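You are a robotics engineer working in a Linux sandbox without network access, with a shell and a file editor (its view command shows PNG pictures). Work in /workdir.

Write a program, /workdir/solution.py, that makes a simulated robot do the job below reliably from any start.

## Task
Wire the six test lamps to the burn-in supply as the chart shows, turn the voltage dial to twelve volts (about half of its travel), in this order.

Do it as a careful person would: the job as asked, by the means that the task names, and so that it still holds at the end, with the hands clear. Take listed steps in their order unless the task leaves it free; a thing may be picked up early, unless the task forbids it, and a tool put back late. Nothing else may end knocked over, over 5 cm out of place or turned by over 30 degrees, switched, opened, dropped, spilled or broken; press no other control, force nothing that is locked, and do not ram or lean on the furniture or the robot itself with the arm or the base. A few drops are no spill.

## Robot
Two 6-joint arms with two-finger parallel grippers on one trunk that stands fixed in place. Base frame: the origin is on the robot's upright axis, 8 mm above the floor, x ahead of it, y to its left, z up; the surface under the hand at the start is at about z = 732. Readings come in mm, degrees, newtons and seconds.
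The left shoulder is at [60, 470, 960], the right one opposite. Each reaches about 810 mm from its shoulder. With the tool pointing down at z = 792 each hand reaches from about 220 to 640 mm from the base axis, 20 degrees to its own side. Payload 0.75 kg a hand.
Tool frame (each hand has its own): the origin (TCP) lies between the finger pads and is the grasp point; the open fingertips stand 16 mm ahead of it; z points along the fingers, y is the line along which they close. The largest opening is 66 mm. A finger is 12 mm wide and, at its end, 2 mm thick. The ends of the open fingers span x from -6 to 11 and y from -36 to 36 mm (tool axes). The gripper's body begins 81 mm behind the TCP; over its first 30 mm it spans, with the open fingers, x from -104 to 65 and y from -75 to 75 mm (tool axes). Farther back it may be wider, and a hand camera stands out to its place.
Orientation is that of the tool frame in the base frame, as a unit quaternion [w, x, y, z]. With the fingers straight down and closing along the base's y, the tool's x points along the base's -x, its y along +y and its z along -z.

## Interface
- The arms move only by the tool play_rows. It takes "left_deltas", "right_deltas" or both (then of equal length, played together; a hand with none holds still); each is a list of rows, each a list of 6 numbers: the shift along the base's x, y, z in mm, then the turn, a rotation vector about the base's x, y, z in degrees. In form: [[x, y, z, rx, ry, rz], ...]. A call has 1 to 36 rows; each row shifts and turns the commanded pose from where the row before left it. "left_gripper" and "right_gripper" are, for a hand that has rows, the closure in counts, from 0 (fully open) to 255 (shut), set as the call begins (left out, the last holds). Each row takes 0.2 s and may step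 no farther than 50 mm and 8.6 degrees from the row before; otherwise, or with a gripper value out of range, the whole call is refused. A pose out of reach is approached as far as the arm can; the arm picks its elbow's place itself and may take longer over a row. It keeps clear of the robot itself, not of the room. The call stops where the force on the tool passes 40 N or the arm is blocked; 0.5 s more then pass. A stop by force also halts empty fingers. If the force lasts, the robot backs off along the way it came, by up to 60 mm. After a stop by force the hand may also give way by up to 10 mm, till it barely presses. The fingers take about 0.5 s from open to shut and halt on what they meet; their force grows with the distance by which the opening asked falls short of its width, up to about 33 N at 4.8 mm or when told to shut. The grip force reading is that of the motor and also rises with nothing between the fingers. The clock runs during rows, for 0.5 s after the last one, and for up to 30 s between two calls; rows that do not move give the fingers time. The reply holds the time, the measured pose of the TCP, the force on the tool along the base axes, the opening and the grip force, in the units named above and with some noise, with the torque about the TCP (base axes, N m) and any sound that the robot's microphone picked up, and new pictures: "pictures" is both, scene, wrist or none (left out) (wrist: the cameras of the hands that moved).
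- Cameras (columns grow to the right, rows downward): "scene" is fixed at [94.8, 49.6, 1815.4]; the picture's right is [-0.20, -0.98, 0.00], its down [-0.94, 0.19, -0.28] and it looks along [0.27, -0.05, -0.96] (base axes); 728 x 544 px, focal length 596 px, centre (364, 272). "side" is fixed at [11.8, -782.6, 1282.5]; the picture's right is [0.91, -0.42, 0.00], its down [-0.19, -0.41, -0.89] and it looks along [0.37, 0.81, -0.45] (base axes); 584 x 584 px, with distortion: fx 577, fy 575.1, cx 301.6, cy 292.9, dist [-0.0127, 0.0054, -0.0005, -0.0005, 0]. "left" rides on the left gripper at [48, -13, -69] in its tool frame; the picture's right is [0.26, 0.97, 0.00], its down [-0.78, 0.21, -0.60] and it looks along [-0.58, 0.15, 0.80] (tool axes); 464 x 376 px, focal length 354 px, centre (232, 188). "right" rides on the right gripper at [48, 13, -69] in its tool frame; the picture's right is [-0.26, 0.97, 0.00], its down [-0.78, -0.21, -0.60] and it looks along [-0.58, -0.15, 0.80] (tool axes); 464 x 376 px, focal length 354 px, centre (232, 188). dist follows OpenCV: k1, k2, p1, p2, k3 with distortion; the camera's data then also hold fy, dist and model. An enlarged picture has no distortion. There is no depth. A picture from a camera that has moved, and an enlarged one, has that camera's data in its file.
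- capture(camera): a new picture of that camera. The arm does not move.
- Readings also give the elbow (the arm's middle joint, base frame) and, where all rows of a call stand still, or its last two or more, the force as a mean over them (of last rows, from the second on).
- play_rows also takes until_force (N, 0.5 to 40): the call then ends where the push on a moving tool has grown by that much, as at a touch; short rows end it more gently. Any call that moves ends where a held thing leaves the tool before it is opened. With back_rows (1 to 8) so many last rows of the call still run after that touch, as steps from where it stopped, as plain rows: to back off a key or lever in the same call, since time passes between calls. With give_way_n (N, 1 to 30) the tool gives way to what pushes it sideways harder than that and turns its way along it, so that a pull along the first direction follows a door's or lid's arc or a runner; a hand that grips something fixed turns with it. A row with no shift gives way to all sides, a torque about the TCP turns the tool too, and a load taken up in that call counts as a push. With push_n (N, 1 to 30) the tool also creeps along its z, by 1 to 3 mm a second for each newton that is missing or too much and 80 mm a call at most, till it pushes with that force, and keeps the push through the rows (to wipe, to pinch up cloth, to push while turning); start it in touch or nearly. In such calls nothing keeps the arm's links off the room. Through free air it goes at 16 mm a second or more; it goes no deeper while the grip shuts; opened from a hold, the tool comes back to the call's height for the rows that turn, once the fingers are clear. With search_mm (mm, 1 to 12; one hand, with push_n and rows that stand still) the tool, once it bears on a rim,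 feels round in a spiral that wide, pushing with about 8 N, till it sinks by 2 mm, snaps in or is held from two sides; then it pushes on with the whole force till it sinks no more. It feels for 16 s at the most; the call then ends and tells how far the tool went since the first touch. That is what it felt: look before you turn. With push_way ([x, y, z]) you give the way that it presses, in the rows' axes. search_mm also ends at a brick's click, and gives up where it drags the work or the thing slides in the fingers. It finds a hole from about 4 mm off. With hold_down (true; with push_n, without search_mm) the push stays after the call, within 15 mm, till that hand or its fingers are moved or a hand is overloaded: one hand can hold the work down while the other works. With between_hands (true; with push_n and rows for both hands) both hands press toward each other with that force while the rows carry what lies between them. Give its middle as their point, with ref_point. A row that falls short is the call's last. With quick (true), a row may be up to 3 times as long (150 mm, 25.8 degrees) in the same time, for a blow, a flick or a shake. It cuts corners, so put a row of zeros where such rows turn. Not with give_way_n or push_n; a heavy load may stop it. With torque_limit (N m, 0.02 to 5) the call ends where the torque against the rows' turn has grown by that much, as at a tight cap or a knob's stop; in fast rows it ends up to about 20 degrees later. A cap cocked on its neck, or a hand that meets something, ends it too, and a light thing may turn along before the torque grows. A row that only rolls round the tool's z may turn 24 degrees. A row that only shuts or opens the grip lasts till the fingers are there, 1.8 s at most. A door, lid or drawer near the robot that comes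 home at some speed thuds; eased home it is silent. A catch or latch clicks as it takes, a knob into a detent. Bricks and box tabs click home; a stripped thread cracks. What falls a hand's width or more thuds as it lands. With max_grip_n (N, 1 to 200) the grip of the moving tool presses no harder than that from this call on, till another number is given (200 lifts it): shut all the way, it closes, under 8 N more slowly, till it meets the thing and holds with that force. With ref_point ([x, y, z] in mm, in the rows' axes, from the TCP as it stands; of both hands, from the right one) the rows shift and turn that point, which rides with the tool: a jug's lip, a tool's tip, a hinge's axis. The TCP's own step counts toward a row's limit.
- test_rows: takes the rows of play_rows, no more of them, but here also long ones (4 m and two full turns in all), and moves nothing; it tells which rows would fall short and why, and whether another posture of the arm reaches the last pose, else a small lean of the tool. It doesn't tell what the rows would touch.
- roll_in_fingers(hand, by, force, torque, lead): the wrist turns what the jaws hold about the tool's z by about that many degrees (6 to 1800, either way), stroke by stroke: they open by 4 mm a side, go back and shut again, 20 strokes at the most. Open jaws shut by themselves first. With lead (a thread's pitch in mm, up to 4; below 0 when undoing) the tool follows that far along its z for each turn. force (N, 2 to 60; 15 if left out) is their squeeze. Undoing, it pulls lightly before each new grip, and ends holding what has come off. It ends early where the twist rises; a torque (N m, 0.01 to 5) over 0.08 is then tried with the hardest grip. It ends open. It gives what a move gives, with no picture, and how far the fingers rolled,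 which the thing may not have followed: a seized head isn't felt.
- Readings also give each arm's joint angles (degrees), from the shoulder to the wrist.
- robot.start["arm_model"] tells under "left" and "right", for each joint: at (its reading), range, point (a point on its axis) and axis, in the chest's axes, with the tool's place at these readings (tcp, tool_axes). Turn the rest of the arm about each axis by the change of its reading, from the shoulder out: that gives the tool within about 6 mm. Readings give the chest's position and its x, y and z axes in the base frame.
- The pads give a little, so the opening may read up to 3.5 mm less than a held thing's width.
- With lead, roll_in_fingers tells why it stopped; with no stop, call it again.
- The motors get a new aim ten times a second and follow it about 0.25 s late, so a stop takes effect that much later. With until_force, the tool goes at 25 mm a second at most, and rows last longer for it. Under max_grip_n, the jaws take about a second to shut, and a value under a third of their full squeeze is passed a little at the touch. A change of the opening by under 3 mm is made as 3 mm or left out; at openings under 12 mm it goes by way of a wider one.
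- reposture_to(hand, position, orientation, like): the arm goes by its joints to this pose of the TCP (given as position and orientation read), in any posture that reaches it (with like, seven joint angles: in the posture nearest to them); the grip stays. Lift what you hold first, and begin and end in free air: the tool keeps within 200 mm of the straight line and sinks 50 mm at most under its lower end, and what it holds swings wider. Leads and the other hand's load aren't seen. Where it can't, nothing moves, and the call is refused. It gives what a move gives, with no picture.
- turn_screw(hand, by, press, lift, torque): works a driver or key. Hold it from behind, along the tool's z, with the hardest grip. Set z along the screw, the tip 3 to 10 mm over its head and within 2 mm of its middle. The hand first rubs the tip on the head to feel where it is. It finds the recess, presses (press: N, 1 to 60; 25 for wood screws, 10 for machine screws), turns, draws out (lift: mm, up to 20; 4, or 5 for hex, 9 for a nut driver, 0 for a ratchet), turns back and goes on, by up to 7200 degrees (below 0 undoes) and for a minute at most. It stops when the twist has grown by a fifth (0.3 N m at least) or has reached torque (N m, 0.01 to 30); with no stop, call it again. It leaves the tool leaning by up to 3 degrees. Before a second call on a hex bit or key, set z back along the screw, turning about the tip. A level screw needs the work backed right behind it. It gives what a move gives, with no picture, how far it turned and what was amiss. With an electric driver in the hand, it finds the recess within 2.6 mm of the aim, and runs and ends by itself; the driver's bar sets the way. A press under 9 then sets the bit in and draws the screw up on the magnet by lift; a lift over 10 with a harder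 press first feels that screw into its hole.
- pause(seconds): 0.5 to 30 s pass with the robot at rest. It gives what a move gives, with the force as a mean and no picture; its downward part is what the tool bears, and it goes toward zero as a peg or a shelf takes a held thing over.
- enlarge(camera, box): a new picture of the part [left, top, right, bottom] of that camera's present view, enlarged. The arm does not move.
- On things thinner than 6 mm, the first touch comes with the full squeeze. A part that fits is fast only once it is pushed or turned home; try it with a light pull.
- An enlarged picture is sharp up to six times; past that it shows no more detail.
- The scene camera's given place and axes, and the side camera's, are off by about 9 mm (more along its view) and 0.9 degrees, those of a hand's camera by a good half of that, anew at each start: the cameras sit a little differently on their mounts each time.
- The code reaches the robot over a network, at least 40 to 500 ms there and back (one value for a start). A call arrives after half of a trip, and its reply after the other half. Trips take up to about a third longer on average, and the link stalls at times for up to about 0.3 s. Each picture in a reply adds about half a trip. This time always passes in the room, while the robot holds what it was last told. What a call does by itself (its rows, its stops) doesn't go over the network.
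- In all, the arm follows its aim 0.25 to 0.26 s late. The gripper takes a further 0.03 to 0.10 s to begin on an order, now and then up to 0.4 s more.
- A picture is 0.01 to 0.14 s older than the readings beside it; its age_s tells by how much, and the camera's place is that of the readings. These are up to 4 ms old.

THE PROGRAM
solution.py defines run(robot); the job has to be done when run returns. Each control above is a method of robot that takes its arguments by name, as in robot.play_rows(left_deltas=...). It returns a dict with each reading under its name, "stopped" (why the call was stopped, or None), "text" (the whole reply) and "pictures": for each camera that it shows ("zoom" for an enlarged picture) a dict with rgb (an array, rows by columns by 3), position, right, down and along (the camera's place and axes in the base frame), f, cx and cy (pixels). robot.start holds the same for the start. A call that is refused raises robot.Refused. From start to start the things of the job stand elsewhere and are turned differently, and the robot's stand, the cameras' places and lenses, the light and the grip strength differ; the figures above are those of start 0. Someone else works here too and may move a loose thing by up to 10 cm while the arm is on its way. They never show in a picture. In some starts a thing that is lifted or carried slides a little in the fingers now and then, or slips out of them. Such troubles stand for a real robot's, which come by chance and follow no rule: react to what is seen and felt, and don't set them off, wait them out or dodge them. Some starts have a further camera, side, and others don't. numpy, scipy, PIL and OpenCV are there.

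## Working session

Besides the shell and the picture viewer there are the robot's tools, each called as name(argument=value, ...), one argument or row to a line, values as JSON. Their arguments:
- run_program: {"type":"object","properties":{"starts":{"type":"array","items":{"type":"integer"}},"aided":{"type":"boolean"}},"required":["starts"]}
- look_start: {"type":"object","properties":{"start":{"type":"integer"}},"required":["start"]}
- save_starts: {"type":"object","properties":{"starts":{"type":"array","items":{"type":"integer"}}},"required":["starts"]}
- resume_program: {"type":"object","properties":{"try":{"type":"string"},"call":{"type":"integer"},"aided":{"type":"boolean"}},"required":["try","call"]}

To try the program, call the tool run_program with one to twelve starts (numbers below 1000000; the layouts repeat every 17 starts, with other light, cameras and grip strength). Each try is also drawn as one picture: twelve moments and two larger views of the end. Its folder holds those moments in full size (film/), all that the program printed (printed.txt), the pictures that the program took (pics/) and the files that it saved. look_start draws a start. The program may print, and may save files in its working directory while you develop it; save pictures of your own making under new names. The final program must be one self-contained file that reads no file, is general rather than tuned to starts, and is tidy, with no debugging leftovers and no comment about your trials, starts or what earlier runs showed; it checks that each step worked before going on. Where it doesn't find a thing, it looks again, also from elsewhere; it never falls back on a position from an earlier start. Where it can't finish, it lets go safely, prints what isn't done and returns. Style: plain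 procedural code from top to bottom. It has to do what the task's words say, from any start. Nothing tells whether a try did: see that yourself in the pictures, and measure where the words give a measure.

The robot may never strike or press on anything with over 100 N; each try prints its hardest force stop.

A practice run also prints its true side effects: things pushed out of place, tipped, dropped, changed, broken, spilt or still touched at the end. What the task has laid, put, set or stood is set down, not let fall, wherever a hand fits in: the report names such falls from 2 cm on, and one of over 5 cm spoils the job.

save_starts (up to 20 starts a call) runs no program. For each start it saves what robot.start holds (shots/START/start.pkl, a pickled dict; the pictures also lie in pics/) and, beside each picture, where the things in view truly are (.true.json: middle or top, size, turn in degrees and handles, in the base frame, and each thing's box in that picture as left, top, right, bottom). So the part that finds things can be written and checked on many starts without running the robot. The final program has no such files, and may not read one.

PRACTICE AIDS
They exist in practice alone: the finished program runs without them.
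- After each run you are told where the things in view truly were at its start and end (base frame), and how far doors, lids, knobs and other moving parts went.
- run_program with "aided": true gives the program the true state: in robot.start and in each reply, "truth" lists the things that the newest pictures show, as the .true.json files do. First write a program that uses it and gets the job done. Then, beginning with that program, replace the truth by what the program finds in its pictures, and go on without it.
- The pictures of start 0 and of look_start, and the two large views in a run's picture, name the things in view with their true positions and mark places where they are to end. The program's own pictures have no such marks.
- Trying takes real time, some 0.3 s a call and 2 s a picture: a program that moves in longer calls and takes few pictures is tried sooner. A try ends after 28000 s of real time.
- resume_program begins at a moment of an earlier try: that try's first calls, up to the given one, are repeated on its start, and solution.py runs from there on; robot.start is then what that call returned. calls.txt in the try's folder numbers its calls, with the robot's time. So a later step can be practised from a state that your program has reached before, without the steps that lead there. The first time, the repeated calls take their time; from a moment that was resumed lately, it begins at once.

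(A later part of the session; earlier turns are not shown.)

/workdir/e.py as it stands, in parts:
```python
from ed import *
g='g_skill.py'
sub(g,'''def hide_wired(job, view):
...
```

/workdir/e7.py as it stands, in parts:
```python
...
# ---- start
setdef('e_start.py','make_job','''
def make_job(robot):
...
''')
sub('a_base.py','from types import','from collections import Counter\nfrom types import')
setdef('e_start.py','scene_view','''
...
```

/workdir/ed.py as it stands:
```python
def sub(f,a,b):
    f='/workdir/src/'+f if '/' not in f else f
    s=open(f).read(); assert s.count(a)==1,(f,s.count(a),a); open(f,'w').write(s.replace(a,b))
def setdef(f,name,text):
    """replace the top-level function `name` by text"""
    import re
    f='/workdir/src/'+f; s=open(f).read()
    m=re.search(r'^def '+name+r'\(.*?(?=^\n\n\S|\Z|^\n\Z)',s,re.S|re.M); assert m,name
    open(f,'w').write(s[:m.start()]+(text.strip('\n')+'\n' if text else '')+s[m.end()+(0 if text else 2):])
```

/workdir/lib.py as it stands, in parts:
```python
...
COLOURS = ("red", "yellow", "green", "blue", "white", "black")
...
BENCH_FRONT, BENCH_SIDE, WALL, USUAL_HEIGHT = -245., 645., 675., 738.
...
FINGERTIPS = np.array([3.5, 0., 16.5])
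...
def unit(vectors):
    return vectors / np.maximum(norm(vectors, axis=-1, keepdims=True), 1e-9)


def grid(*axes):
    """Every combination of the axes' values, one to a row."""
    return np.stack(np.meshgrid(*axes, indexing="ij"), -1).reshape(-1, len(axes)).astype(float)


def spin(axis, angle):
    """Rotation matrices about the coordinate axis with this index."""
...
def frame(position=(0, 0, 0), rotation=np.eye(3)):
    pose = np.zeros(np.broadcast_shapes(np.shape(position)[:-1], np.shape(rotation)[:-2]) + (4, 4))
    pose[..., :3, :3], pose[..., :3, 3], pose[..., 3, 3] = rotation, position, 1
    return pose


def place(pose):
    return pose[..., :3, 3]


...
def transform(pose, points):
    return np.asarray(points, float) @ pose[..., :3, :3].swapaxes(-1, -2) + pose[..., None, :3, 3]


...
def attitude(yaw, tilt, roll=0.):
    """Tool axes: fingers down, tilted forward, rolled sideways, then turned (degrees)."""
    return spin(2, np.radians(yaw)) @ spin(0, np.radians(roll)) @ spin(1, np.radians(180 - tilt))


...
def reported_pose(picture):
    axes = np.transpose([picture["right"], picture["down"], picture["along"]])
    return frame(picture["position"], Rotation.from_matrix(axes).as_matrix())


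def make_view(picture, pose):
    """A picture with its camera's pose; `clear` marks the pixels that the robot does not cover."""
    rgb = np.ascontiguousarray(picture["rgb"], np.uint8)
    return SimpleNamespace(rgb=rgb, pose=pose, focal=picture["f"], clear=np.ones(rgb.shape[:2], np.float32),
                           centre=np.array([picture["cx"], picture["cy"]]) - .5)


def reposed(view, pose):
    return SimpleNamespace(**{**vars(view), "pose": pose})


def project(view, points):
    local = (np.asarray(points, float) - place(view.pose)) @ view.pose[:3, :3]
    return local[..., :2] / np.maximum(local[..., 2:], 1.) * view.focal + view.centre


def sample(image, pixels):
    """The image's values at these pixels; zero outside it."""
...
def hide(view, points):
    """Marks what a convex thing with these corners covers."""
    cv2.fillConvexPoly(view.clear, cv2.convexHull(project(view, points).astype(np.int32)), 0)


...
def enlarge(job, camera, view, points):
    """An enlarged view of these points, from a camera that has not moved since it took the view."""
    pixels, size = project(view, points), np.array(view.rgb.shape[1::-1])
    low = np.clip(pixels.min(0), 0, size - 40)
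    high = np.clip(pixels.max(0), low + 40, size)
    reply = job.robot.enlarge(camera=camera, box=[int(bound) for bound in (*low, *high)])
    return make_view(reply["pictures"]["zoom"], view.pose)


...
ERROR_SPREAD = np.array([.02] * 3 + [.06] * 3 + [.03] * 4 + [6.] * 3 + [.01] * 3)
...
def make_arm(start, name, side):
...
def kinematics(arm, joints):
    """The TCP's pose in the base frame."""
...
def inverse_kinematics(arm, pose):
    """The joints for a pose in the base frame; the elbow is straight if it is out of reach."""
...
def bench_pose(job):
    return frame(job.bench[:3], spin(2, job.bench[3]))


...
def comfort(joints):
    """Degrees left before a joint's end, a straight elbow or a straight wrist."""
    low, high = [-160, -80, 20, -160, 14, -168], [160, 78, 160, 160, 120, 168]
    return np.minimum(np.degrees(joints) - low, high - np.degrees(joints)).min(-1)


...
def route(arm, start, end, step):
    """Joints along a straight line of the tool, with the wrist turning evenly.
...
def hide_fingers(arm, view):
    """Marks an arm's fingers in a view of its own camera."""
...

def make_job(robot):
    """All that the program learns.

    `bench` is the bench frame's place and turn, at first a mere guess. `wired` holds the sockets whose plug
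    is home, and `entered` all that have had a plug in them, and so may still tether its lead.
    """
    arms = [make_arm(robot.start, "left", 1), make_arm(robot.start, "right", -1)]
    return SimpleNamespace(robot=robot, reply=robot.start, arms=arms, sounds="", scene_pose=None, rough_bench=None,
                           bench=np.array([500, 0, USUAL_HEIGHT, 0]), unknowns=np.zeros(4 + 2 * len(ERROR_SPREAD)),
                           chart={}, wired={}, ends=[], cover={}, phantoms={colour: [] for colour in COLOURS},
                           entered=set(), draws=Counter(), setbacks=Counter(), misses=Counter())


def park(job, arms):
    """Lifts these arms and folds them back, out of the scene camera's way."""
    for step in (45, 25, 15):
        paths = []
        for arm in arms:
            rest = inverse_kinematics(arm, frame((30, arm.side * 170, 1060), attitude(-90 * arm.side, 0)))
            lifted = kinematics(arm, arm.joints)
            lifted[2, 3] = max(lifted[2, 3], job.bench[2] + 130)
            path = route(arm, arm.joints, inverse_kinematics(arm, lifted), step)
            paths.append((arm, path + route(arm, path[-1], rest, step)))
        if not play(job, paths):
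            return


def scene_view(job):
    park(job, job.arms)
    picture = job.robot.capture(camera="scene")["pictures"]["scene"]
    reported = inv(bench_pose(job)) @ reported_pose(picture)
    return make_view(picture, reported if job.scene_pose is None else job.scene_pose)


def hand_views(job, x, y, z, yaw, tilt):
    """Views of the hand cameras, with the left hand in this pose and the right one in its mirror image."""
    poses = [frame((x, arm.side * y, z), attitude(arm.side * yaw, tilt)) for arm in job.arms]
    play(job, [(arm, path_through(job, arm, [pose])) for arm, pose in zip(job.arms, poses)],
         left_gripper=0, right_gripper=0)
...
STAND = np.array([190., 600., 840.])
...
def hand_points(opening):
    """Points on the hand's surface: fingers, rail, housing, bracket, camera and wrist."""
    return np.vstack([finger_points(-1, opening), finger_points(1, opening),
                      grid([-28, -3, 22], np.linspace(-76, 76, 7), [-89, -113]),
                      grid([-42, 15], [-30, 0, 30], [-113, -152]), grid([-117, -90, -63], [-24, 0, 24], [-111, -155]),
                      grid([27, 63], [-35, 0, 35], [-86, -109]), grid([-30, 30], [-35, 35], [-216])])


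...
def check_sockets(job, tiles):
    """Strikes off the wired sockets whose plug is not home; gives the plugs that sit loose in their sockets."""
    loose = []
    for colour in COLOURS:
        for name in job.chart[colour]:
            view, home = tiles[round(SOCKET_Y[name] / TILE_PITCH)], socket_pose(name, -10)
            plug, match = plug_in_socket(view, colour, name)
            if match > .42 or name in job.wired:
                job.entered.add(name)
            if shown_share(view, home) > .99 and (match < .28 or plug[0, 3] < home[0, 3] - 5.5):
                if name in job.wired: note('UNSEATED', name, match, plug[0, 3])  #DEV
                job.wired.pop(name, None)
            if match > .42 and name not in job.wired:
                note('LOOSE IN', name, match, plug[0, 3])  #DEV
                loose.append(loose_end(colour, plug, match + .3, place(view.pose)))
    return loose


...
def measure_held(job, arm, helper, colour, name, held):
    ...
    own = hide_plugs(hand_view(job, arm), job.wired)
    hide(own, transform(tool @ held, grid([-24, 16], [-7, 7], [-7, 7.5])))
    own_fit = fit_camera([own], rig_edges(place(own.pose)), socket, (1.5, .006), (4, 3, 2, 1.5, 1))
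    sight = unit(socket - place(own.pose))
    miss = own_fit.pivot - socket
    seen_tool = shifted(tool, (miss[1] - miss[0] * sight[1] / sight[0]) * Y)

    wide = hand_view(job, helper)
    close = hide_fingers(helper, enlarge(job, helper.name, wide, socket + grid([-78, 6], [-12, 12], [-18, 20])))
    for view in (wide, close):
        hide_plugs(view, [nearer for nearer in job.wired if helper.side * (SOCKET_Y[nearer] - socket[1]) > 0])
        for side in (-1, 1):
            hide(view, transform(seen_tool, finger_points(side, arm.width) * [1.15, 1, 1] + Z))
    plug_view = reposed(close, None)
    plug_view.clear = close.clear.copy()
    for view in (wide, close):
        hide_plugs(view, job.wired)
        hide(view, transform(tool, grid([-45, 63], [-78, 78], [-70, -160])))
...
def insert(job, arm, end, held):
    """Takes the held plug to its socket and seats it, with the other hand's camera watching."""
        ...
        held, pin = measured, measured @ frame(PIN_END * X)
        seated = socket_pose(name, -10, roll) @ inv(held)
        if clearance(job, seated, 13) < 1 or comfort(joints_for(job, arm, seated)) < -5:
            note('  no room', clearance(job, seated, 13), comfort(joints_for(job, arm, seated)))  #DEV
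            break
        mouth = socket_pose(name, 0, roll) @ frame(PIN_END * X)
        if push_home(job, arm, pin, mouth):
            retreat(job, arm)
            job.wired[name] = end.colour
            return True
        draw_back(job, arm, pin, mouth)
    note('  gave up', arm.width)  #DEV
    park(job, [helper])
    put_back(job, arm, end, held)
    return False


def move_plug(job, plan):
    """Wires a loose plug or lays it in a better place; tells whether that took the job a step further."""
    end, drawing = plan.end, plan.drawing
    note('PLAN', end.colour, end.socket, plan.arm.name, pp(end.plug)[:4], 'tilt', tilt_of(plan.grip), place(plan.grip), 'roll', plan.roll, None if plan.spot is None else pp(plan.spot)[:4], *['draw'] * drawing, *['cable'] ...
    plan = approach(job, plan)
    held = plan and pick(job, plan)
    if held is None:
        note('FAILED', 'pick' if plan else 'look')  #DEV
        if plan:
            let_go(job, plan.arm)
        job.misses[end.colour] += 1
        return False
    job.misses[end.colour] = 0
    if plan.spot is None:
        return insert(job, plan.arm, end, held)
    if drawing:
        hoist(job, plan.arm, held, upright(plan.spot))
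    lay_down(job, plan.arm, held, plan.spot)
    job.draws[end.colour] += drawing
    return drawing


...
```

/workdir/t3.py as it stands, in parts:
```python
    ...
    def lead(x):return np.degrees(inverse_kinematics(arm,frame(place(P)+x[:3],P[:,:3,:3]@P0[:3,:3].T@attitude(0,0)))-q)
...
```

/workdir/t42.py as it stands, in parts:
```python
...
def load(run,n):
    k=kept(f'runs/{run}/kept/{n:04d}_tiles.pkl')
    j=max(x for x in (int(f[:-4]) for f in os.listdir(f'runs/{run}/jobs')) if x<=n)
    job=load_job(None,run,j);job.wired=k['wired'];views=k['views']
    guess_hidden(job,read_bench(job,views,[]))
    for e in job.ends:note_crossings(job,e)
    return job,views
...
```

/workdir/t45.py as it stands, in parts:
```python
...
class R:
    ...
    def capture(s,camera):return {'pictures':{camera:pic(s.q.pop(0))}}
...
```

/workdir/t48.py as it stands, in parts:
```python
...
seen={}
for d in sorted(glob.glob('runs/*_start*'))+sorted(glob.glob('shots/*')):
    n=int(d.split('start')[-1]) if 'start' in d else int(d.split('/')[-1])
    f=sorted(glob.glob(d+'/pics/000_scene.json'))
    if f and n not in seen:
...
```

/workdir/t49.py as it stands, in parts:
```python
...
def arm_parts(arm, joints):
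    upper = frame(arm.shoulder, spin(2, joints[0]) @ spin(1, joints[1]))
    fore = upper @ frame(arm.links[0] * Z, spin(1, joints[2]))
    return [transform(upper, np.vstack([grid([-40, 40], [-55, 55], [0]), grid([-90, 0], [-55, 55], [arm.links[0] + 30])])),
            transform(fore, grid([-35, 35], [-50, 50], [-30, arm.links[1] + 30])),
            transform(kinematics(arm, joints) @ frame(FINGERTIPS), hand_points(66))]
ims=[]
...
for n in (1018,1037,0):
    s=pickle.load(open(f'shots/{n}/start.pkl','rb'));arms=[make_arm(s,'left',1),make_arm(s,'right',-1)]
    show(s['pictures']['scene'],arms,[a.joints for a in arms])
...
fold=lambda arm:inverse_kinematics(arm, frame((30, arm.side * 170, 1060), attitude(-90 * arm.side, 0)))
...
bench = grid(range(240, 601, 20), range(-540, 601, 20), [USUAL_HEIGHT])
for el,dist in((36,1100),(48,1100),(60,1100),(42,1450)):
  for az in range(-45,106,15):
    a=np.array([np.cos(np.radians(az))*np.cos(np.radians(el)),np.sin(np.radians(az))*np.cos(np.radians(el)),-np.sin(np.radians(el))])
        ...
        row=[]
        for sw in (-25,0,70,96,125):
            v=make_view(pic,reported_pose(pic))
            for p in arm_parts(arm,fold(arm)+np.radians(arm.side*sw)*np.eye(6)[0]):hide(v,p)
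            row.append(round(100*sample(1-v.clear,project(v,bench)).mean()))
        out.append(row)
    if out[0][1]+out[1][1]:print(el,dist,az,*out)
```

View /workdir/v/arms.png

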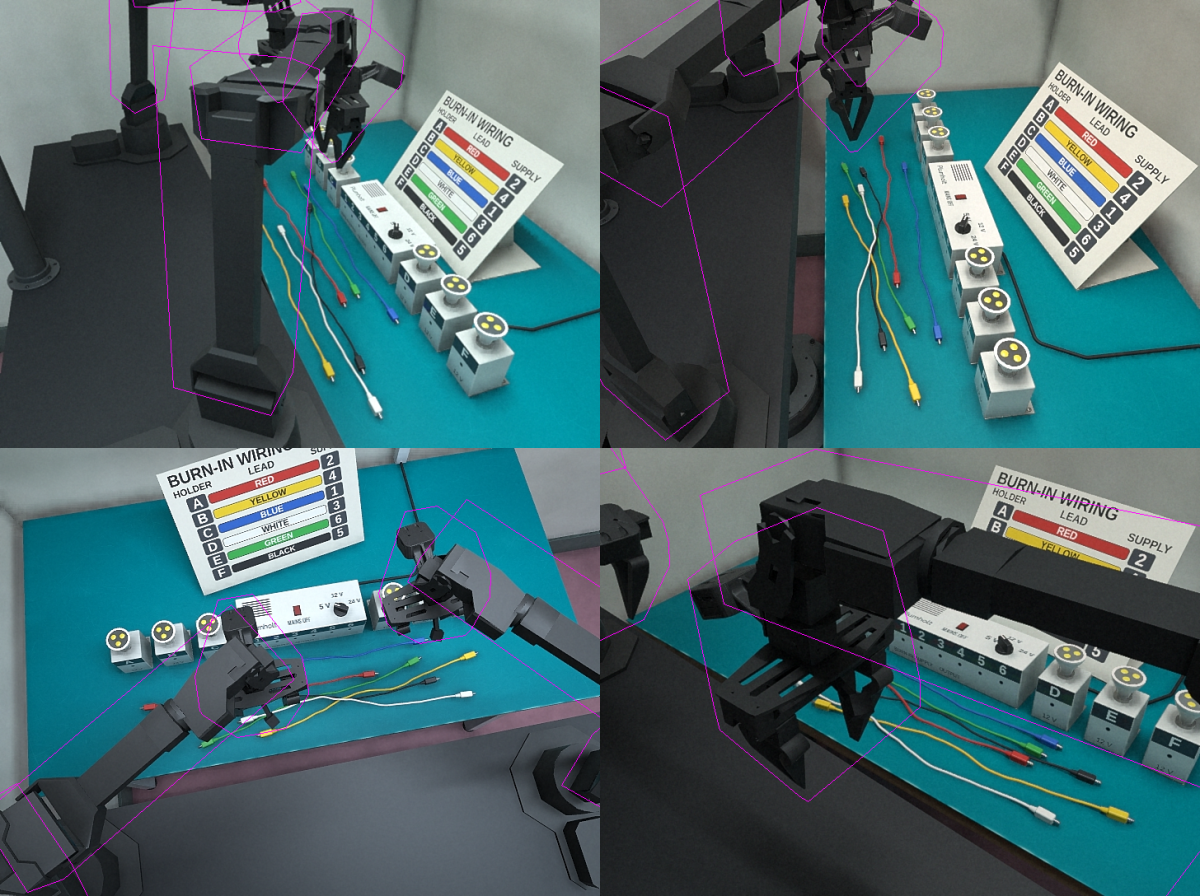

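```bash
cd /workdir && python - <<'E'
import re
s=open('t49.py').read()
a=s.index('    return [transform(upper');b=s.index('            transform(kinematics')
s=s[:a]+'''    return [transform(upper @ frame(rotation=spin(1, -.2)), grid([-24, 24], [-28, 28], [0, 320])),
            transform(fore, grid([-26, 26], [-34, 34], [-85, 330])),
'''+s[b:]
s=s.replace("for sw in (-25,0,70,96,125):","for x,y,z in ((320,150,1060),(30,170,1060),(330,350,1060),(360,470,1060),(520,470,1060),(250,900,1000),(60,930,1000)):")
s=s.replace("fold(arm)+np.radians(arm.side*sw)*np.eye(6)[0]","inverse_kinematics(arm,frame((x,arm.side*y,z),attitude(arm.side*np.degrees(np.arctan2(y-470,x-60)),0)))")
s=s.replace("range(-45,106,15)","range(-30,106,10)").replace("(60,1100),","").replace("print(el,dist,az,*out)","print(el,dist,az,*[o if o[1] else '-' for o in out])")
open('t49.py','w').write(s)
E
python t49.py
```

```text
[array([-96.,   0.,  91.,   0.,  89.,  -6.]), array([96.,  0., 91., -0., 89.,  6.])] [305.9 300.  199.8]
36 1100 -30 [11, 27, 12, 10, 9, 11, 10] -
36 1100 -20 [9, 15, 7, 8, 7, 6, 5] -
36 1100 -10 [2, 7, 1, 1, 1, 1, 1] [0, 2, 0, 0, 0, 0, 0]
36 1100 0 [0, 5, 0, 0, 0, 0, 0] [0, 5, 0, 0, 0, 0, 0]
36 1100 10 [0, 6, 0, 0, 0, 0, 0] [0, 6, 0, 0, 0, 0, 0]
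36 1100 20 [0, 3, 0, 0, 0, 0, 0] [0, 9, 0, 0, 0, 0, 0]
36 1100 30 - [9, 21, 6, 6, 6, 4, 3]
36 1100 40 - [13, 40, 14, 13, 10, 11, 9]
36 1100 50 - [17, 34, 27, 33, 15, 14, 15]
36 1100 60 - [38, 59, 35, 32, 25, 34, 60]
48 1100 -30 [15, 69, 11, 12, 10, 4, 3] [0, 1, 0, 0, 0, 0, 0]
48 1100 -20 [9, 48, 2, 3, 6, 2, 1] [0, 6, 0, 0, 0, 0, 0]
48 1100 -10 [1, 37, 1, 1, 1, 1, 1] [0, 18, 0, 0, 0, 0, 0]
48 1100 0 [0, 32, 0, 0, 0, 0, 0] [0, 29, 0, 0, 0, 0, 0]
48 1100 10 [0, 30, 0, 0, 0, 0, 0] [0, 33, 0, 0, 0, 0, 0]
48 1100 20 [0, 18, 0, 0, 0, 0, 0] [0, 40, 0, 0, 0, 0, 0]
48 1100 30 [0, 6, 0, 0, 0, 0, 0] [6, 55, 0, 0, 2, 0, 0]
48 1100 40 [1, 1, 0, 0, 0, 0, 0] [20, 71, 10, 9, 9, 1, 0]
48 1100 50 - [29, 45, 21, 19, 13, 1, 0]
42 1450 -30 [11, 35, 11, 11, 8, 11, 10] [0, 2, 0, 0, 0, 0, 0]
42 1450 -20 [10, 29, 10, 9, 8, 8, 7] [0, 9, 0, 0, 0, 0, 0]
42 1450 -10 [8, 21, 4, 5, 6, 4, 3] [0, 15, 0, 0, 0, 0, 0]
42 1450 0 [2, 17, 1, 1, 1, 1, 1] [0, 16, 0, 0, 0, 0, 0]
42 1450 10 [0, 17, 0, 0, 0, 0, 0] [1, 17, 0, 0, 0, 0, 0]
42 1450 20 [0, 17, 0, 0, 0, 0, 0] [7, 22, 3, 4, 5, 2, 2]
42 1450 30 [0, 9, 0, 0, 0, 0, 0] [11, 34, 11, 10, 8, 7, 5]
42 1450 40 [0, 2, 0, 0, 0, 0, 0] [12, 53, 12, 14, 10, 11, 10]
42 1450 50 - [17, 65, 18, 21, 13, 16, 14]
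42 1450 60 - [25, 30, 25, 25, 18, 19, 11]
```

View /workdir/v/arms.png

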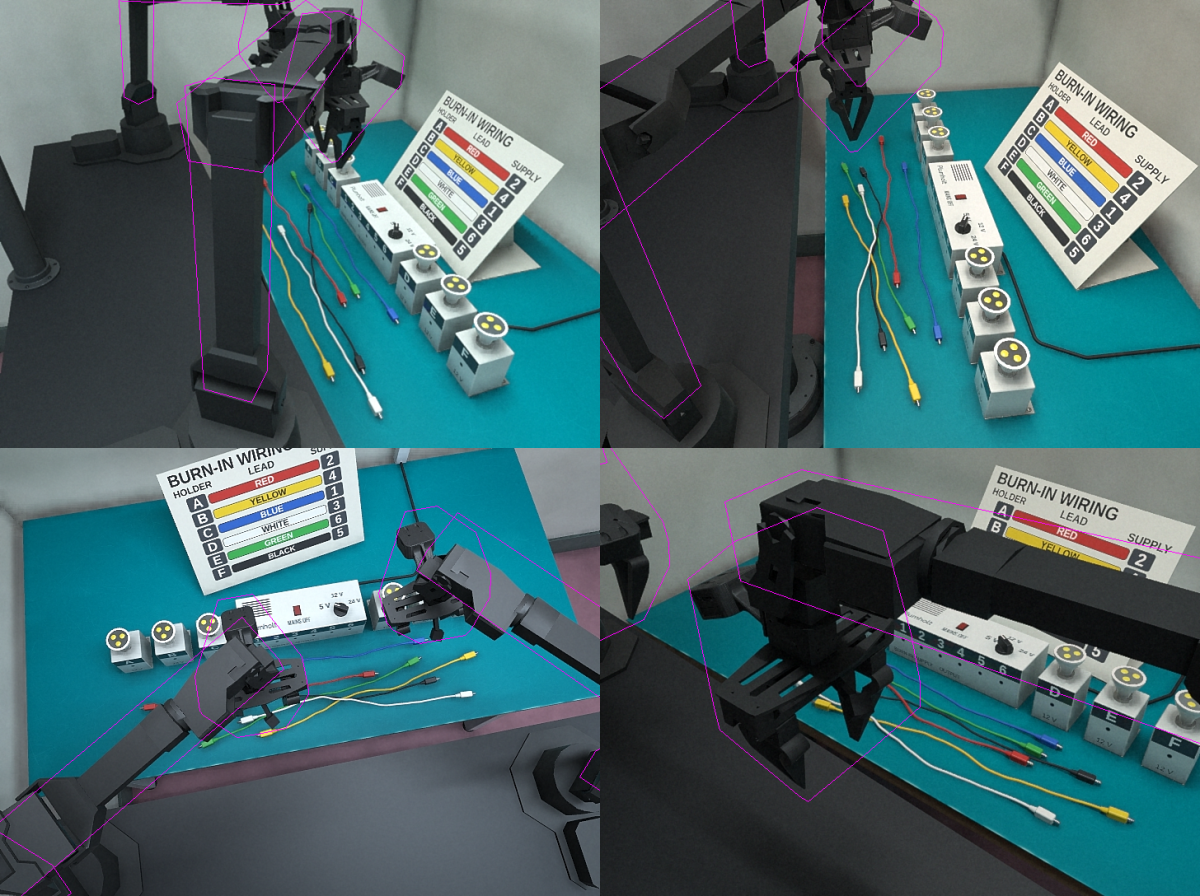

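```bash
cd /workdir && cat > e8.py <<'E'
from ed import *
sub('a_base.py','''    return make_view(reply["pictures"]["zoom"], view.pose)
''','''    part = make_view(reply["pictures"]["zoom"], view.pose)
    scale = part.focal / view.focal
    part.clear = cv2.warpAffine(view.clear, np.c_[scale * np.eye(2), part.centre - scale * view.centre],
                                part.clear.shape[::-1], borderMode=cv2.BORDER_REPLICATE)
    return part
''')
sub('g_skill.py','''    close = hide_fingers(helper, enlarge(job, helper.name, wide, socket + grid([-78, 6], [-12, 12], [-18, 20])))
''','''    close = enlarge(job, helper.name, wide, socket + grid([-78, 6], [-12, 12], [-18, 20]))
''')
sub('e_start.py','''def make_job(robot):''','''# Where the left hand may rest, in the base frame: x, y, z and yaw. The right one rests in the mirror image.
RESTS = ((30, 170, 1060, -90), (360, 470, 1060, 0), (520, 470, 1060, 0))


def hide_arm(view, arm, joints):
    """Marks what an arm covers at these joints, in a view in the base frame."""
    upper = frame(arm.shoulder, spin(2, joints[0]) @ spin(1, joints[1]))
    fore = upper @ frame(arm.links[0] * Z, spin(1, joints[2]))
    hide(view, transform(upper @ frame(rotation=spin(1, -.2)), grid([-24, 24], [-28, 28], [0, 320])))
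    hide(view, transform(fore, grid([-26, 26], [-34, 34], [-85, 330])))
    hide(view, transform(kinematics(arm, joints) @ frame(FINGERTIPS), hand_points(66)))
    return view


def best_rest(arm, picture):
    """The joints at which a resting arm leaves the bench clearest for the camera of this picture."""
    bench, rests = grid(range(240, 601, 20), range(-540, 601, 20), [USUAL_HEIGHT]), []
    for x, y, z, yaw in RESTS:
        joints = inverse_kinematics(arm, frame((x, arm.side * y, z), attitude(arm.side * yaw, 0)))
        view = hide_arm(make_view(picture, reported_pose(picture)), arm, joints)
        rests.append((sample(view.clear, project(view, bench)).mean() - .015 * len(rests), joints))
    return max(rests, key=lambda rest: rest[0])[1]


def make_job(robot):''')
setdef('e_start.py','make_job','''
def make_job(robot):
    """All that the program learns.

    `bench` is the bench frame's place and turn, at first a mere guess. `wired` holds the sockets whose plug
    is home, and `entered` all that have had a plug in them, and so may still tether its lead.
    """
    arms = [make_arm(robot.start, "left", 1), make_arm(robot.start, "right", -1)]
    return SimpleNamespace(robot=robot, reply=robot.start, arms=arms, sounds="", scene_pose=None, rough_bench=None,
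                           rests={arm.name: best_rest(arm, robot.start["pictures"]["scene"]) for arm in arms},
                           bench=np.array([500, 0, USUAL_HEIGHT, 0]), unknowns=np.zeros(4 + 2 * len(ERROR_SPREAD)),
                           chart={}, wired={}, ends=[], cover={}, phantoms={colour: [] for colour in COLOURS},
                           entered=set(), draws=Counter(), seatings=Counter(), setbacks=Counter(), misses=Counter())
''')
sub('e_start.py','''            rest = inverse_kinematics(arm, frame((30, arm.side * 170, 1060), attitude(-90 * arm.side, 0)))
''','')
sub('e_start.py','route(arm, path[-1], rest, step)','route(arm, path[-1], job.rests[arm.name], step)')
sub('e_start.py','Lifts these arms and folds them back, out of','Lifts these arms and takes them out of')
setdef('e_start.py','scene_view','''
def scene_view(job):
    """A view of the scene camera with the arms at rest; what they and their stand cover is marked."""
    park(job, job.arms)
    picture = job.robot.capture(camera="scene")["pictures"]["scene"]
    view = make_view(picture, reported_pose(picture) if job.scene_pose is None else bench_pose(job) @ job.scene_pose)
    hide(view, (STAND - 25) * grid([0, 1], [-1, 1], [1]))
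    for arm in job.arms:
        hide_arm(view, arm, arm.joints)
    return reposed(view, inv(bench_pose(job)) @ view.pose)
''')
sub('g_skill.py','''    """Strikes off the wired sockets whose plug is not home; gives the plugs that sit loose in their sockets."""
''','''    """Strikes off the wired sockets whose plug is not home; gives the plugs that sit loose in their sockets.

    The more often a plug has been heard to snap home, the farther out it has to seem to be doubted again.
    """
''')
sub('g_skill.py','plug[0, 3] < home[0, 3] - 5.5):','plug[0, 3] < home[0, 3] - 5.5 * job.seatings[name]):')
sub('g_skill.py','''            job.wired[name] = end.colour
''','''            job.wired[name] = end.colour
            job.seatings[name] += 1
''')
sub('g_skill.py','''        return insert(job, plan.arm, end, held)
''','''        return insert(job, plan.arm, end, held) and job.seatings[end.socket] == 1
''')
E
python e8.py && python build.py empty.py && python - <<'E'
import glob,json,pickle,cv2,numpy as np
from lib import *
s=pickle.load(open(f'shots/0/start.pkl','rb'));arms=[make_arm(s,'left',1),make_arm(s,'right',-1)]
seen={}
for d in sorted(glob.glob('runs/*_start*'))+sorted(glob.glob('shots/*')):
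    n=int(d.split('start')[-1]) if 'start' in d else int(d.split('/')[-1])
    f=glob.glob(d+'/pics/000_scene.json')
    if f and n not in seen:
        j=json.load(open(f[0]));j['rgb']=cv2.imread(f[0][:-4]+'png')[...,::-1];seen[n]=j
bench=grid(range(200, 601, 20), range(-600, 661, 20), [USUAL_HEIGHT]);ims=[]
for n,j in seen.items():
    v=make_view(j,reported_pose(j));r=[best_rest(a,j) for a in arms]
    for a,q in zip(arms,r):hide_arm(v,a,q)
    c=sample(1-v.clear,project(v,bench)).mean();w=[place(kinematics(a,q)).round()[0] for a,q in zip(arms,r)]
    if c>0 or max(w)>40:print(n,np.round(j['position']),w,round(c,3))
    hide(v,(STAND - 25) * grid([0, 1], [-1, 1], [1]))
    if n in(152,1018,125,74):
        im=v.rgb.copy();im[cv2.morphologyEx(v.clear,cv2.MORPH_GRADIENT,np.ones((2,2)))>0]=(255,0,255);ims.append(cv2.resize(im,(600,448),interpolation=cv2.INTER_AREA))
cv2.imwrite('v/arms.png',np.vstack([np.hstack(ims[:2]),np.hstack(ims[2:])])[...,::-1])
E
```

```text
41 [ -96.  133. 2145.] [np.float64(30.0), np.float64(30.0)] 0.006
61 [-105.  184. 2130.] [np.float64(30.0), np.float64(30.0)] 0.014
83 [-134.    1. 2143.] [np.float64(30.0), np.float64(30.0)] 0.035
133 [ -51.  292. 2132.] [np.float64(30.0), np.float64(30.0)] 0.0
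125 [-183.   90. 2117.] [np.float64(30.0), np.float64(30.0)] 0.098
139 [-152.   80. 2146.] [np.float64(30.0), np.float64(30.0)] 0.054
152 [-205. -439. 1420.] [np.float64(30.0), np.float64(360.0)] 0.002
1009 [-103.  232. 2128.] [np.float64(30.0), np.float64(30.0)] 0.016
1018 [   8. -781. 1400.] [np.float64(30.0), np.float64(360.0)] 0.246
1021 [-117.  139. 2144.] [np.float64(30.0), np.float64(30.0)] 0.024
```

View /workdir/v/arms.png

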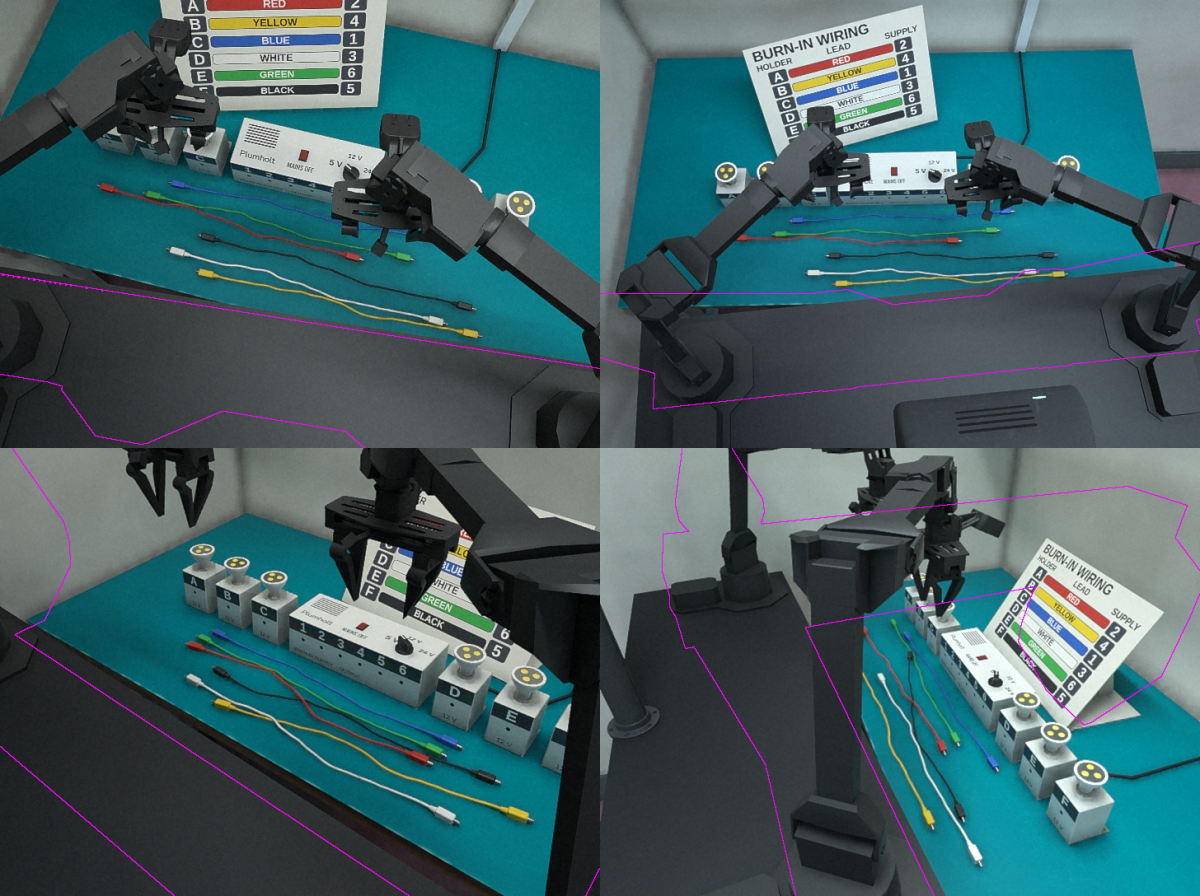

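```bash
cd /workdir && cat > t50.py <<'E'
import glob,json,pickle,cv2,numpy as np
from lib import *
s=pickle.load(open(f'shots/1018/start.pkl','rb'));arms=[make_arm(s,'left',1),make_arm(s,'right',-1)]
p=s['pictures']['scene'];P=reported_pose(p);d=P[:3,:3]@[(42-364)/p['f'],(330-272)/p['f'],1];print('mast',place(P)+d*(815-P[2,3])/d[2])
d=P[:3,:3]@[(0-364)/p['f'],(190-272)/p['f'],1];print([ (place(P)+d*(z-P[2,3])/d[2]).round() for z in (900,1000,1100)])
bench = grid(range(220, 561, 20), range(-500, 601, 20), [USUAL_HEIGHT]);arm=arms[1]
C=[]
for w,r,z in grid([115,105,96,80,60,40,20,0],[220,300,380,460],[980,1060,1150,1240]):
    q=inverse_kinematics(arm,frame((60+r*np.cos(np.radians(w)),-470+r*np.sin(np.radians(w)),z),attitude(w,0)))
    if comfort(q)>5 and -470+r*np.sin(np.radians(w))<-125:C.append(((w,r,z),q))
print(len(C))
cams=[];M=[];S=[]
def cov(pic,q):
    v=hide_arm(make_view(pic,reported_pose(pic)),arm,q);return sample(1-v.clear,project(v,bench)).mean()
for el,dist,az in grid([35,42,50,60,68],[1100,1450],range(-40,101,7)):
    a=np.array([np.cos(np.radians(az))*np.cos(np.radians(el)),np.sin(np.radians(az))*np.cos(np.radians(el)),-np.sin(np.radians(el))])
    r=unit(np.cross(a,Z));pic=dict(rgb=np.zeros((272,364,3)),position=np.array([380,50,738])-dist*a,along=a,right=r,down=np.cross(a,r),f=280,cx=182,cy=136)
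    st=min(cov(pic,inverse_kinematics(arm,frame(t,attitude(0,0)))) for t in((280,-80,1060),(360,-210,1060)))
    if st<.2:cams.append((el,dist,az));M.append([cov(pic,q) for _,q in C]);S.append(st)
for n in(1018,):
    pic=pickle.load(open(f'shots/{n}/start.pkl','rb'))['pictures']['scene'];cams.append((n,0,0));M.append([cov(pic,q) for _,q in C]);S.append(0)
M=np.array(M);ch=[[c for c,_ in C].index((96,300,1060))]
print('all',M.min(1).mean(),M.min(1).max(),M[-1].min(),C[M[-1].argmin()][0])
for k in range(6):
    cur=M[:,ch].min(1);print(C[ch[-1]][0],np.degrees(C[ch[-1]][1]).round(),cur.mean().round(4),cur.max().round(2),cur[-1].round(2))
    ch.append(int((np.minimum(M,cur[:,None])**1.3).mean(0).argmin()))
print([(np.array(c).astype(int).tolist(),round(100*s),round(100*m)) for c,s,m in zip(cams,S,M[:,ch[:4]].min(1)) if m>.04])
E
python t50.py | sed 's/np.float64//g'
```

```text
mast [-214.1   10.9  815. ]
[array([-279.,  371.,  900.]), array([-222.,  141., 1000.]), array([-164.,  -89., 1100.])]
69
all 0.009250468 0.12914748 0.06409757 ((0.0), (220.0), (1150.0))
((96.0), (300.0), (1060.0)) [96.  0. 91.  0. 89. -0.] 0.1016 0.8 0.37
((0.0), (460.0), (980.0)) [ 0. 32. 65. -0. 82.  0.] 0.0148 0.35 0.35
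((115.0), (380.0), (1150.0)) [115.  19.  52.   0. 109.  -0.] 0.0118 0.15 0.07
((60.0), (220.0), (1150.0)) [ 60. -12.  85.  -0. 108.   0.] 0.0102 0.15 0.07
((20.0), (460.0), (980.0)) [20. 32. 65. -0. 82.  0.] 0.01 0.14 0.07
((20.0), (220.0), (1150.0)) [ 20. -12.  85.  -0. 108.   0.] 0.0096 0.14 0.07
[([35, 1100, 37], 11, 5), ([35, 1100, 44], 13, 11), ([35, 1100, 51], 15, 15), ([35, 1450, 30], 8, 6), ([35, 1450, 37], 9, 8), ([35, 1450, 44], 10, 10), ([35, 1450, 51], 13, 13), ([42, 1100, 44], 14, 6), ([42, 1100, 51], 18, 14), ([42, 1450, 37], 11, 8), ([42, 1450, 44], 12, 10), ([42, 1450, 51], 14, 12), ([50, 1100, 44], 17, 7), ([50, 1450, 30], 10, 5), ([50, 1450, 37], 14, 9), ([50, 1450, 44], 14, 10), ([50, 1450, 51], 15, 11), ([1018, 0, 0], 0, 7)]
```

```bash
cd /workdir && python - <<'E'
from ed import *
sub('e_start.py','RESTS = ((30, 170, 1060, -90), (360, 470, 1060, 0), (520, 470, 1060, 0))','RESTS = ((30, 170, 1060, -90), (-40, 190, 1060, -105), (520, 470, 1020, 0), (280, 470, 1150, 0))')
sub('e_start.py','grid(range(240, 601, 20), range(-540, 601, 20), [USUAL_HEIGHT]), []','grid(range(200, 561, 20), range(-500, 601, 20), [USUAL_HEIGHT]), []')
sub('e_start.py','.015 * len(rests)','.01 * len(rests)')
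E
python build.py empty.py && cat > t51.py <<'E'
import glob,json,pickle,cv2,numpy as np
from lib import *
s=pickle.load(open(f'shots/0/start.pkl','rb'));arms=[make_arm(s,'left',1),make_arm(s,'right',-1)]
seen={}
for d in sorted(glob.glob('runs/*_start*'))+sorted(glob.glob('shots/*')):
    n=int(d.split('start')[-1]) if 'start' in d else int(d.split('/')[-1])
    f=glob.glob(d+'/pics/000_scene.json')
    if f and n not in seen:
        j=json.load(open(f[0]));j['rgb']=cv2.imread(f[0][:-4]+'png')[...,::-1];seen[n]=j
bench=grid(range(200, 601, 20), range(-600, 661, 20), [USUAL_HEIGHT]);ims=[]
for n,j in seen.items():
    v=make_view(j,reported_pose(j));r=[best_rest(a,j) for a in arms]
    for a,q in zip(arms,r):hide_arm(v,a,q)
    c=sample(1-v.clear,project(v,bench)).mean();w=[int(place(kinematics(a,q)).round()[0]) for a,q in zip(arms,r)]
    if c>0 or max(w)>40 or j['along'][2]>-.88:print(n,np.round(j['position']),w,round(c,3))
E
python t51.py; python lint.py
```

```text
1 [ 380. -705. 1485.] [30, 30] 0.0
38 [ 454. -749. 1463.] [30, 30] 0.0
41 [ -96.  133. 2145.] [30, 30] 0.006
53 [ 257. -701. 1534.] [30, 30] 0.0
61 [-105.  184. 2130.] [30, 30] 0.014
70 [ 144. -691. 1423.] [30, 30] 0.0
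83 [-134.    1. 2143.] [-40, -40] 0.0
89 [  308. -1005.  1736.] [30, 30] 0.0
133 [ -51.  292. 2132.] [30, 30] 0.0
125 [-183.   90. 2117.] [-40, -40] 0.015
139 [-152.   80. 2146.] [-40, -40] 0.007
152 [-205. -439. 1420.] [30, 520] 0.002
1009 [-103.  232. 2128.] [-40, 30] 0.008
1018 [   8. -781. 1400.] [30, 280] 0.097
1021 [-117.  139. 2144.] [-40, 30] 0.011
1037 [ 290. -770. 1456.] [30, 30] 0.0
unused top {'*', 'run'}
UNDEFINED top name
UNDEFINED fit_scene note
UNDEFINED fit_fingers note
UNDEFINED fit_fingers D6
UNDEFINED calibrate_arms note
UNDEFINED calibrate_arms D6
UNDEFINED guess_bench note
UNDEFINED chart_scores note
UNDEFINED chart_scores pp
UNDEFINED read_chart note
UNDEFINED plan_next note
UNDEFINED check_sockets note
UNDEFINED likely_ends note
UNDEFINED likely_ends pp
UNDEFINED guess_hidden note
UNDEFINED guess_hidden pp
UNDEFINED survey save_job
UNDEFINED survey note
UNDEFINED survey keep
UNDEFINED survey mosaic
UNDEFINED refine_calibration note
UNDEFINED look_from_side note
UNDEFINED look_from_side pp
UNDEFINED look_from_side draw
UNDEFINED look_from_side keep
UNDEFINED look_from_above keep
UNDEFINED look_from_above note
UNDEFINED look_from_above pp
UNDEFINED look_from_above draw
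UNDEFINED approach note
UNDEFINED approach tilt_of
UNDEFINED approach pp
UNDEFINED pick note
UNDEFINED pick D6
UNDEFINED hoist note
UNDEFINED measure_held keep
UNDEFINED measure_held note
UNDEFINED measure_held pp
UNDEFINED measure_held draw
UNDEFINED push_home note
UNDEFINED push_home D6
UNDEFINED insert note
UNDEFINED move_plug note
UNDEFINED move_plug pp
UNDEFINED move_plug tilt_of
UNDEFINED pointer_angle note
UNDEFINED twist_dial note
UNDEFINED twist_dial D6
UNDEFINED run Counted
unused attrs {None, 'bias'}
2030 lines; long [1339, 1531, 1591, 1627, 1646, 1714, 1770, 1771, 1863, 1893] triple blank 0
nodoc ['unit', 'turn', 'frame', 'place', 'shifted', 'transform', 'heading', 'reported_pose', 'reposed', 'project', 'blurred', 'ramp', 'read_pose', 'make_arm', 'read_arm', 'bench_pose', 'camera_mount', 'rows_between', 'set_opening', 'path_through', 'finger_edges', 'is_sound', 'hand_view', 'plug_look', 'shown_share', 'track_rig', 'finger_points', 'box_distance', 'cheapest', 'holds_plug', 'grasp_pose', 'has_moved']
```

save_starts(
  starts=[1040,1041,1042,1043,1044,1045,1046,1047,1048,1049,1050,1051,1052,1053,1054,1055,1056,1057,1058,1059],
)

```text
shots/1040: start.pkl, pics/000_scene.true.json, pics/000_right.true.json, pics/000_left.true.json, pics/000_side.true.json
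shots/1041: start.pkl, pics/000_scene.true.json, pics/000_right.true.json, pics/000_left.true.json, pics/000_side.true.json
shots/1042: start.pkl, pics/000_scene.true.json, pics/000_right.true.json, pics/000_left.true.json, pics/000_side.true.json
shots/1043: start.pkl, pics/000_scene.true.json, pics/000_right.true.json, pics/000_left.true.json, pics/000_side.true.json
shots/1044: start.pkl, pics/000_scene.true.json, pics/000_right.true.json, pics/000_left.true.json, pics/000_side.true.json
shots/1045: start.pkl, pics/000_scene.true.json, pics/000_right.true.json, pics/000_left.true.json, pics/000_side.true.json
shots/1046: start.pkl, pics/000_scene.true.json, pics/000_right.true.json, pics/000_left.true.json, pics/000_side.true.json
shots/1047: start.pkl, pics/000_scene.true.json, pics/000_right.true.json, pics/000_left.true.json, pics/000_side.true.json
shots/1048: start.pkl, pics/000_scene.true.json, pics/000_right.true.json, pics/000_left.true.json, pics/000_side.true.json
shots/1049: start.pkl, pics/000_scene.true.json, pics/000_right.true.json, pics/000_left.true.json, pics/000_side.true.json
shots/1050: start.pkl, pics/000_scene.true.json, pics/000_right.true.json, pics/000_left.true.json, pics/000_side.true.json
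shots/1051: start.pkl, pics/000_scene.true.json, pics/000_right.true.json, pics/000_left.true.json, pics/000_side.true.json
shots/1052: start.pkl, pics/000_scene.true.json, pics/000_right.true.json, pics/000_left.true.json, pics/000_side.true.json
shots/1053: start.pkl, pics/000_scene.true.json, pics/000_right.true.json, pics/000_left.true.json, pics/000_side.true.json
shots/1054: start.pkl, pics/000_scene.true.json, pics/000_right.true.json, pics/000_left.true.json, pics/000_side.true.json
shots/1055: start.pkl, pics/000_scene.true.json, pics/000_right.true.json, pics/000_left.true.json, pics/000_side.true.json
shots/1056: start.pkl, pics/000_scene.true.json, pics/000_right.true.json, pics/000_left.true.json, pics/000_side.true.json
shots/1057: start.pkl, pics/000_scene.true.json, pics/000_right.true.json, pics/000_left.true.json, pics/000_side.true.json
shots/1058: start.pkl, pics/000_scene.true.json, pics/000_right.true.json, pics/000_left.true.json, pics/000_side.true.json
shots/1059: start.pkl, pics/000_scene.true.json, pics/000_right.true.json, pics/000_left.true.json, pics/000_side.true.json
```

save_starts(
  starts=[1069,1070,1071,1072,1073,1075,1086,1087,1088,1089,1090,1092,1103,1104,1105,1106,1107,1109,1120,1121],
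)

```text
shots/1069: start.pkl, pics/000_scene.true.json, pics/000_right.true.json, pics/000_left.true.json, pics/000_side.true.json
shots/1070: start.pkl, pics/000_scene.true.json, pics/000_right.true.json, pics/000_left.true.json, pics/000_side.true.json
shots/1071: start.pkl, pics/000_scene.true.json, pics/000_right.true.json, pics/000_left.true.json, pics/000_side.true.json
shots/1072: start.pkl, pics/000_scene.true.json, pics/000_right.true.json, pics/000_left.true.json, pics/000_side.true.json
shots/1073: start.pkl, pics/000_scene.true.json, pics/000_right.true.json, pics/000_left.true.json, pics/000_side.true.json
shots/1075: start.pkl, pics/000_scene.true.json, pics/000_right.true.json, pics/000_left.true.json, pics/000_side.true.json
shots/1086: start.pkl, pics/000_scene.true.json, pics/000_right.true.json, pics/000_left.true.json, pics/000_side.true.json
shots/1087: start.pkl, pics/000_scene.true.json, pics/000_right.true.json, pics/000_left.true.json, pics/000_side.true.json
shots/1088: start.pkl, pics/000_scene.true.json, pics/000_right.true.json, pics/000_left.true.json, pics/000_side.true.json
shots/1089: start.pkl, pics/000_scene.true.json, pics/000_right.true.json, pics/000_left.true.json, pics/000_side.true.json
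shots/1090: start.pkl, pics/000_scene.true.json, pics/000_right.true.json, pics/000_left.true.json, pics/000_side.true.json
shots/1092: start.pkl, pics/000_scene.true.json, pics/000_right.true.json, pics/000_left.true.json, pics/000_side.true.json
shots/1103: start.pkl, pics/000_scene.true.json, pics/000_right.true.json, pics/000_left.true.json, pics/000_side.true.json
shots/1104: start.pkl, pics/000_scene.true.json, pics/000_right.true.json, pics/000_left.true.json, pics/000_side.true.json
shots/1105: start.pkl, pics/000_scene.true.json, pics/000_right.true.json, pics/000_left.true.json, pics/000_side.true.json
shots/1106: start.pkl, pics/000_scene.true.json, pics/000_right.true.json, pics/000_left.true.json, pics/000_side.true.json
shots/1107: start.pkl, pics/000_scene.true.json, pics/000_right.true.json, pics/000_left.true.json, pics/000_side.true.json
shots/1109: start.pkl, pics/000_scene.true.json, pics/000_right.true.json, pics/000_left.true.json, pics/000_side.true.json
shots/1120: start.pkl, pics/000_scene.true.json, pics/000_right.true.json, pics/000_left.true.json, pics/000_side.true.json
shots/1121: start.pkl, pics/000_scene.true.json, pics/000_right.true.json, pics/000_left.true.json, pics/000_side.true.json
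```

save_starts(
  starts=[1122,1123,1124,1126,1137,1138,1139,1140,1141,1143,1154,1155,1156,1157,1158,1160,1171,1172,1175,1177],
)

```text
shots/1122: start.pkl, pics/000_scene.true.json, pics/000_right.true.json, pics/000_left.true.json, pics/000_side.true.json
shots/1123: start.pkl, pics/000_scene.true.json, pics/000_right.true.json, pics/000_left.true.json, pics/000_side.true.json
shots/1124: start.pkl, pics/000_scene.true.json, pics/000_right.true.json, pics/000_left.true.json, pics/000_side.true.json
shots/1126: start.pkl, pics/000_scene.true.json, pics/000_right.true.json, pics/000_left.true.json, pics/000_side.true.json
shots/1137: start.pkl, pics/000_scene.true.json, pics/000_right.true.json, pics/000_left.true.json, pics/000_side.true.json
shots/1138: start.pkl, pics/000_scene.true.json, pics/000_right.true.json, pics/000_left.true.json, pics/000_side.true.json
shots/1139: start.pkl, pics/000_scene.true.json, pics/000_right.true.json, pics/000_left.true.json, pics/000_side.true.json
shots/1140: start.pkl, pics/000_scene.true.json, pics/000_right.true.json, pics/000_left.true.json, pics/000_side.true.json
shots/1141: start.pkl, pics/000_scene.true.json, pics/000_right.true.json, pics/000_left.true.json, pics/000_side.true.json
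shots/1143: start.pkl, pics/000_scene.true.json, pics/000_right.true.json, pics/000_left.true.json, pics/000_side.true.json
shots/1154: start.pkl, pics/000_scene.true.json, pics/000_right.true.json, pics/000_left.true.json, pics/000_side.true.json
shots/1155: start.pkl, pics/000_scene.true.json, pics/000_right.true.json, pics/000_left.true.json, pics/000_side.true.json
shots/1156: start.pkl, pics/000_scene.true.json, pics/000_right.true.json, pics/000_left.true.json, pics/000_side.true.json
shots/1157: start.pkl, pics/000_scene.true.json, pics/000_right.true.json, pics/000_left.true.json, pics/000_side.true.json
shots/1158: start.pkl, pics/000_scene.true.json, pics/000_right.true.json, pics/000_left.true.json, pics/000_side.true.json
shots/1160: start.pkl, pics/000_scene.true.json, pics/000_right.true.json, pics/000_left.true.json, pics/000_side.true.json
shots/1171: start.pkl, pics/000_scene.true.json, pics/000_right.true.json, pics/000_left.true.json, pics/000_side.true.json
shots/1172: start.pkl, pics/000_scene.true.json, pics/000_right.true.json, pics/000_left.true.json, pics/000_side.true.json
shots/1175: start.pkl, pics/000_scene.true.json, pics/000_right.true.json, pics/000_left.true.json, pics/000_side.true.json
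shots/1177: start.pkl, pics/000_scene.true.json, pics/000_right.true.json, pics/000_left.true.json, pics/000_side.true.json
```

```bash
cd /workdir && python t51.py | awk '$1>1039'
```

```text
1041 [ 161. -734. 1477.] [30, 30] 0.0
1044 [-134.  150. 2130.] [-40, 30] 0.02
1073 [ 454. -896. 1773.] [30, 30] 0.0
1089 [ 138. -652. 1523.] [30, 30] 0.0
1090 [ 246. -665. 1496.] [30, 30] 0.0
1123 [ 255. -541. 1661.] [30, 30] 0.0
1160 [-116.  -14. 2150.] [-40, 30] 0.009
1172 [ 488. -899. 1788.] [30, 30] 0.0
```

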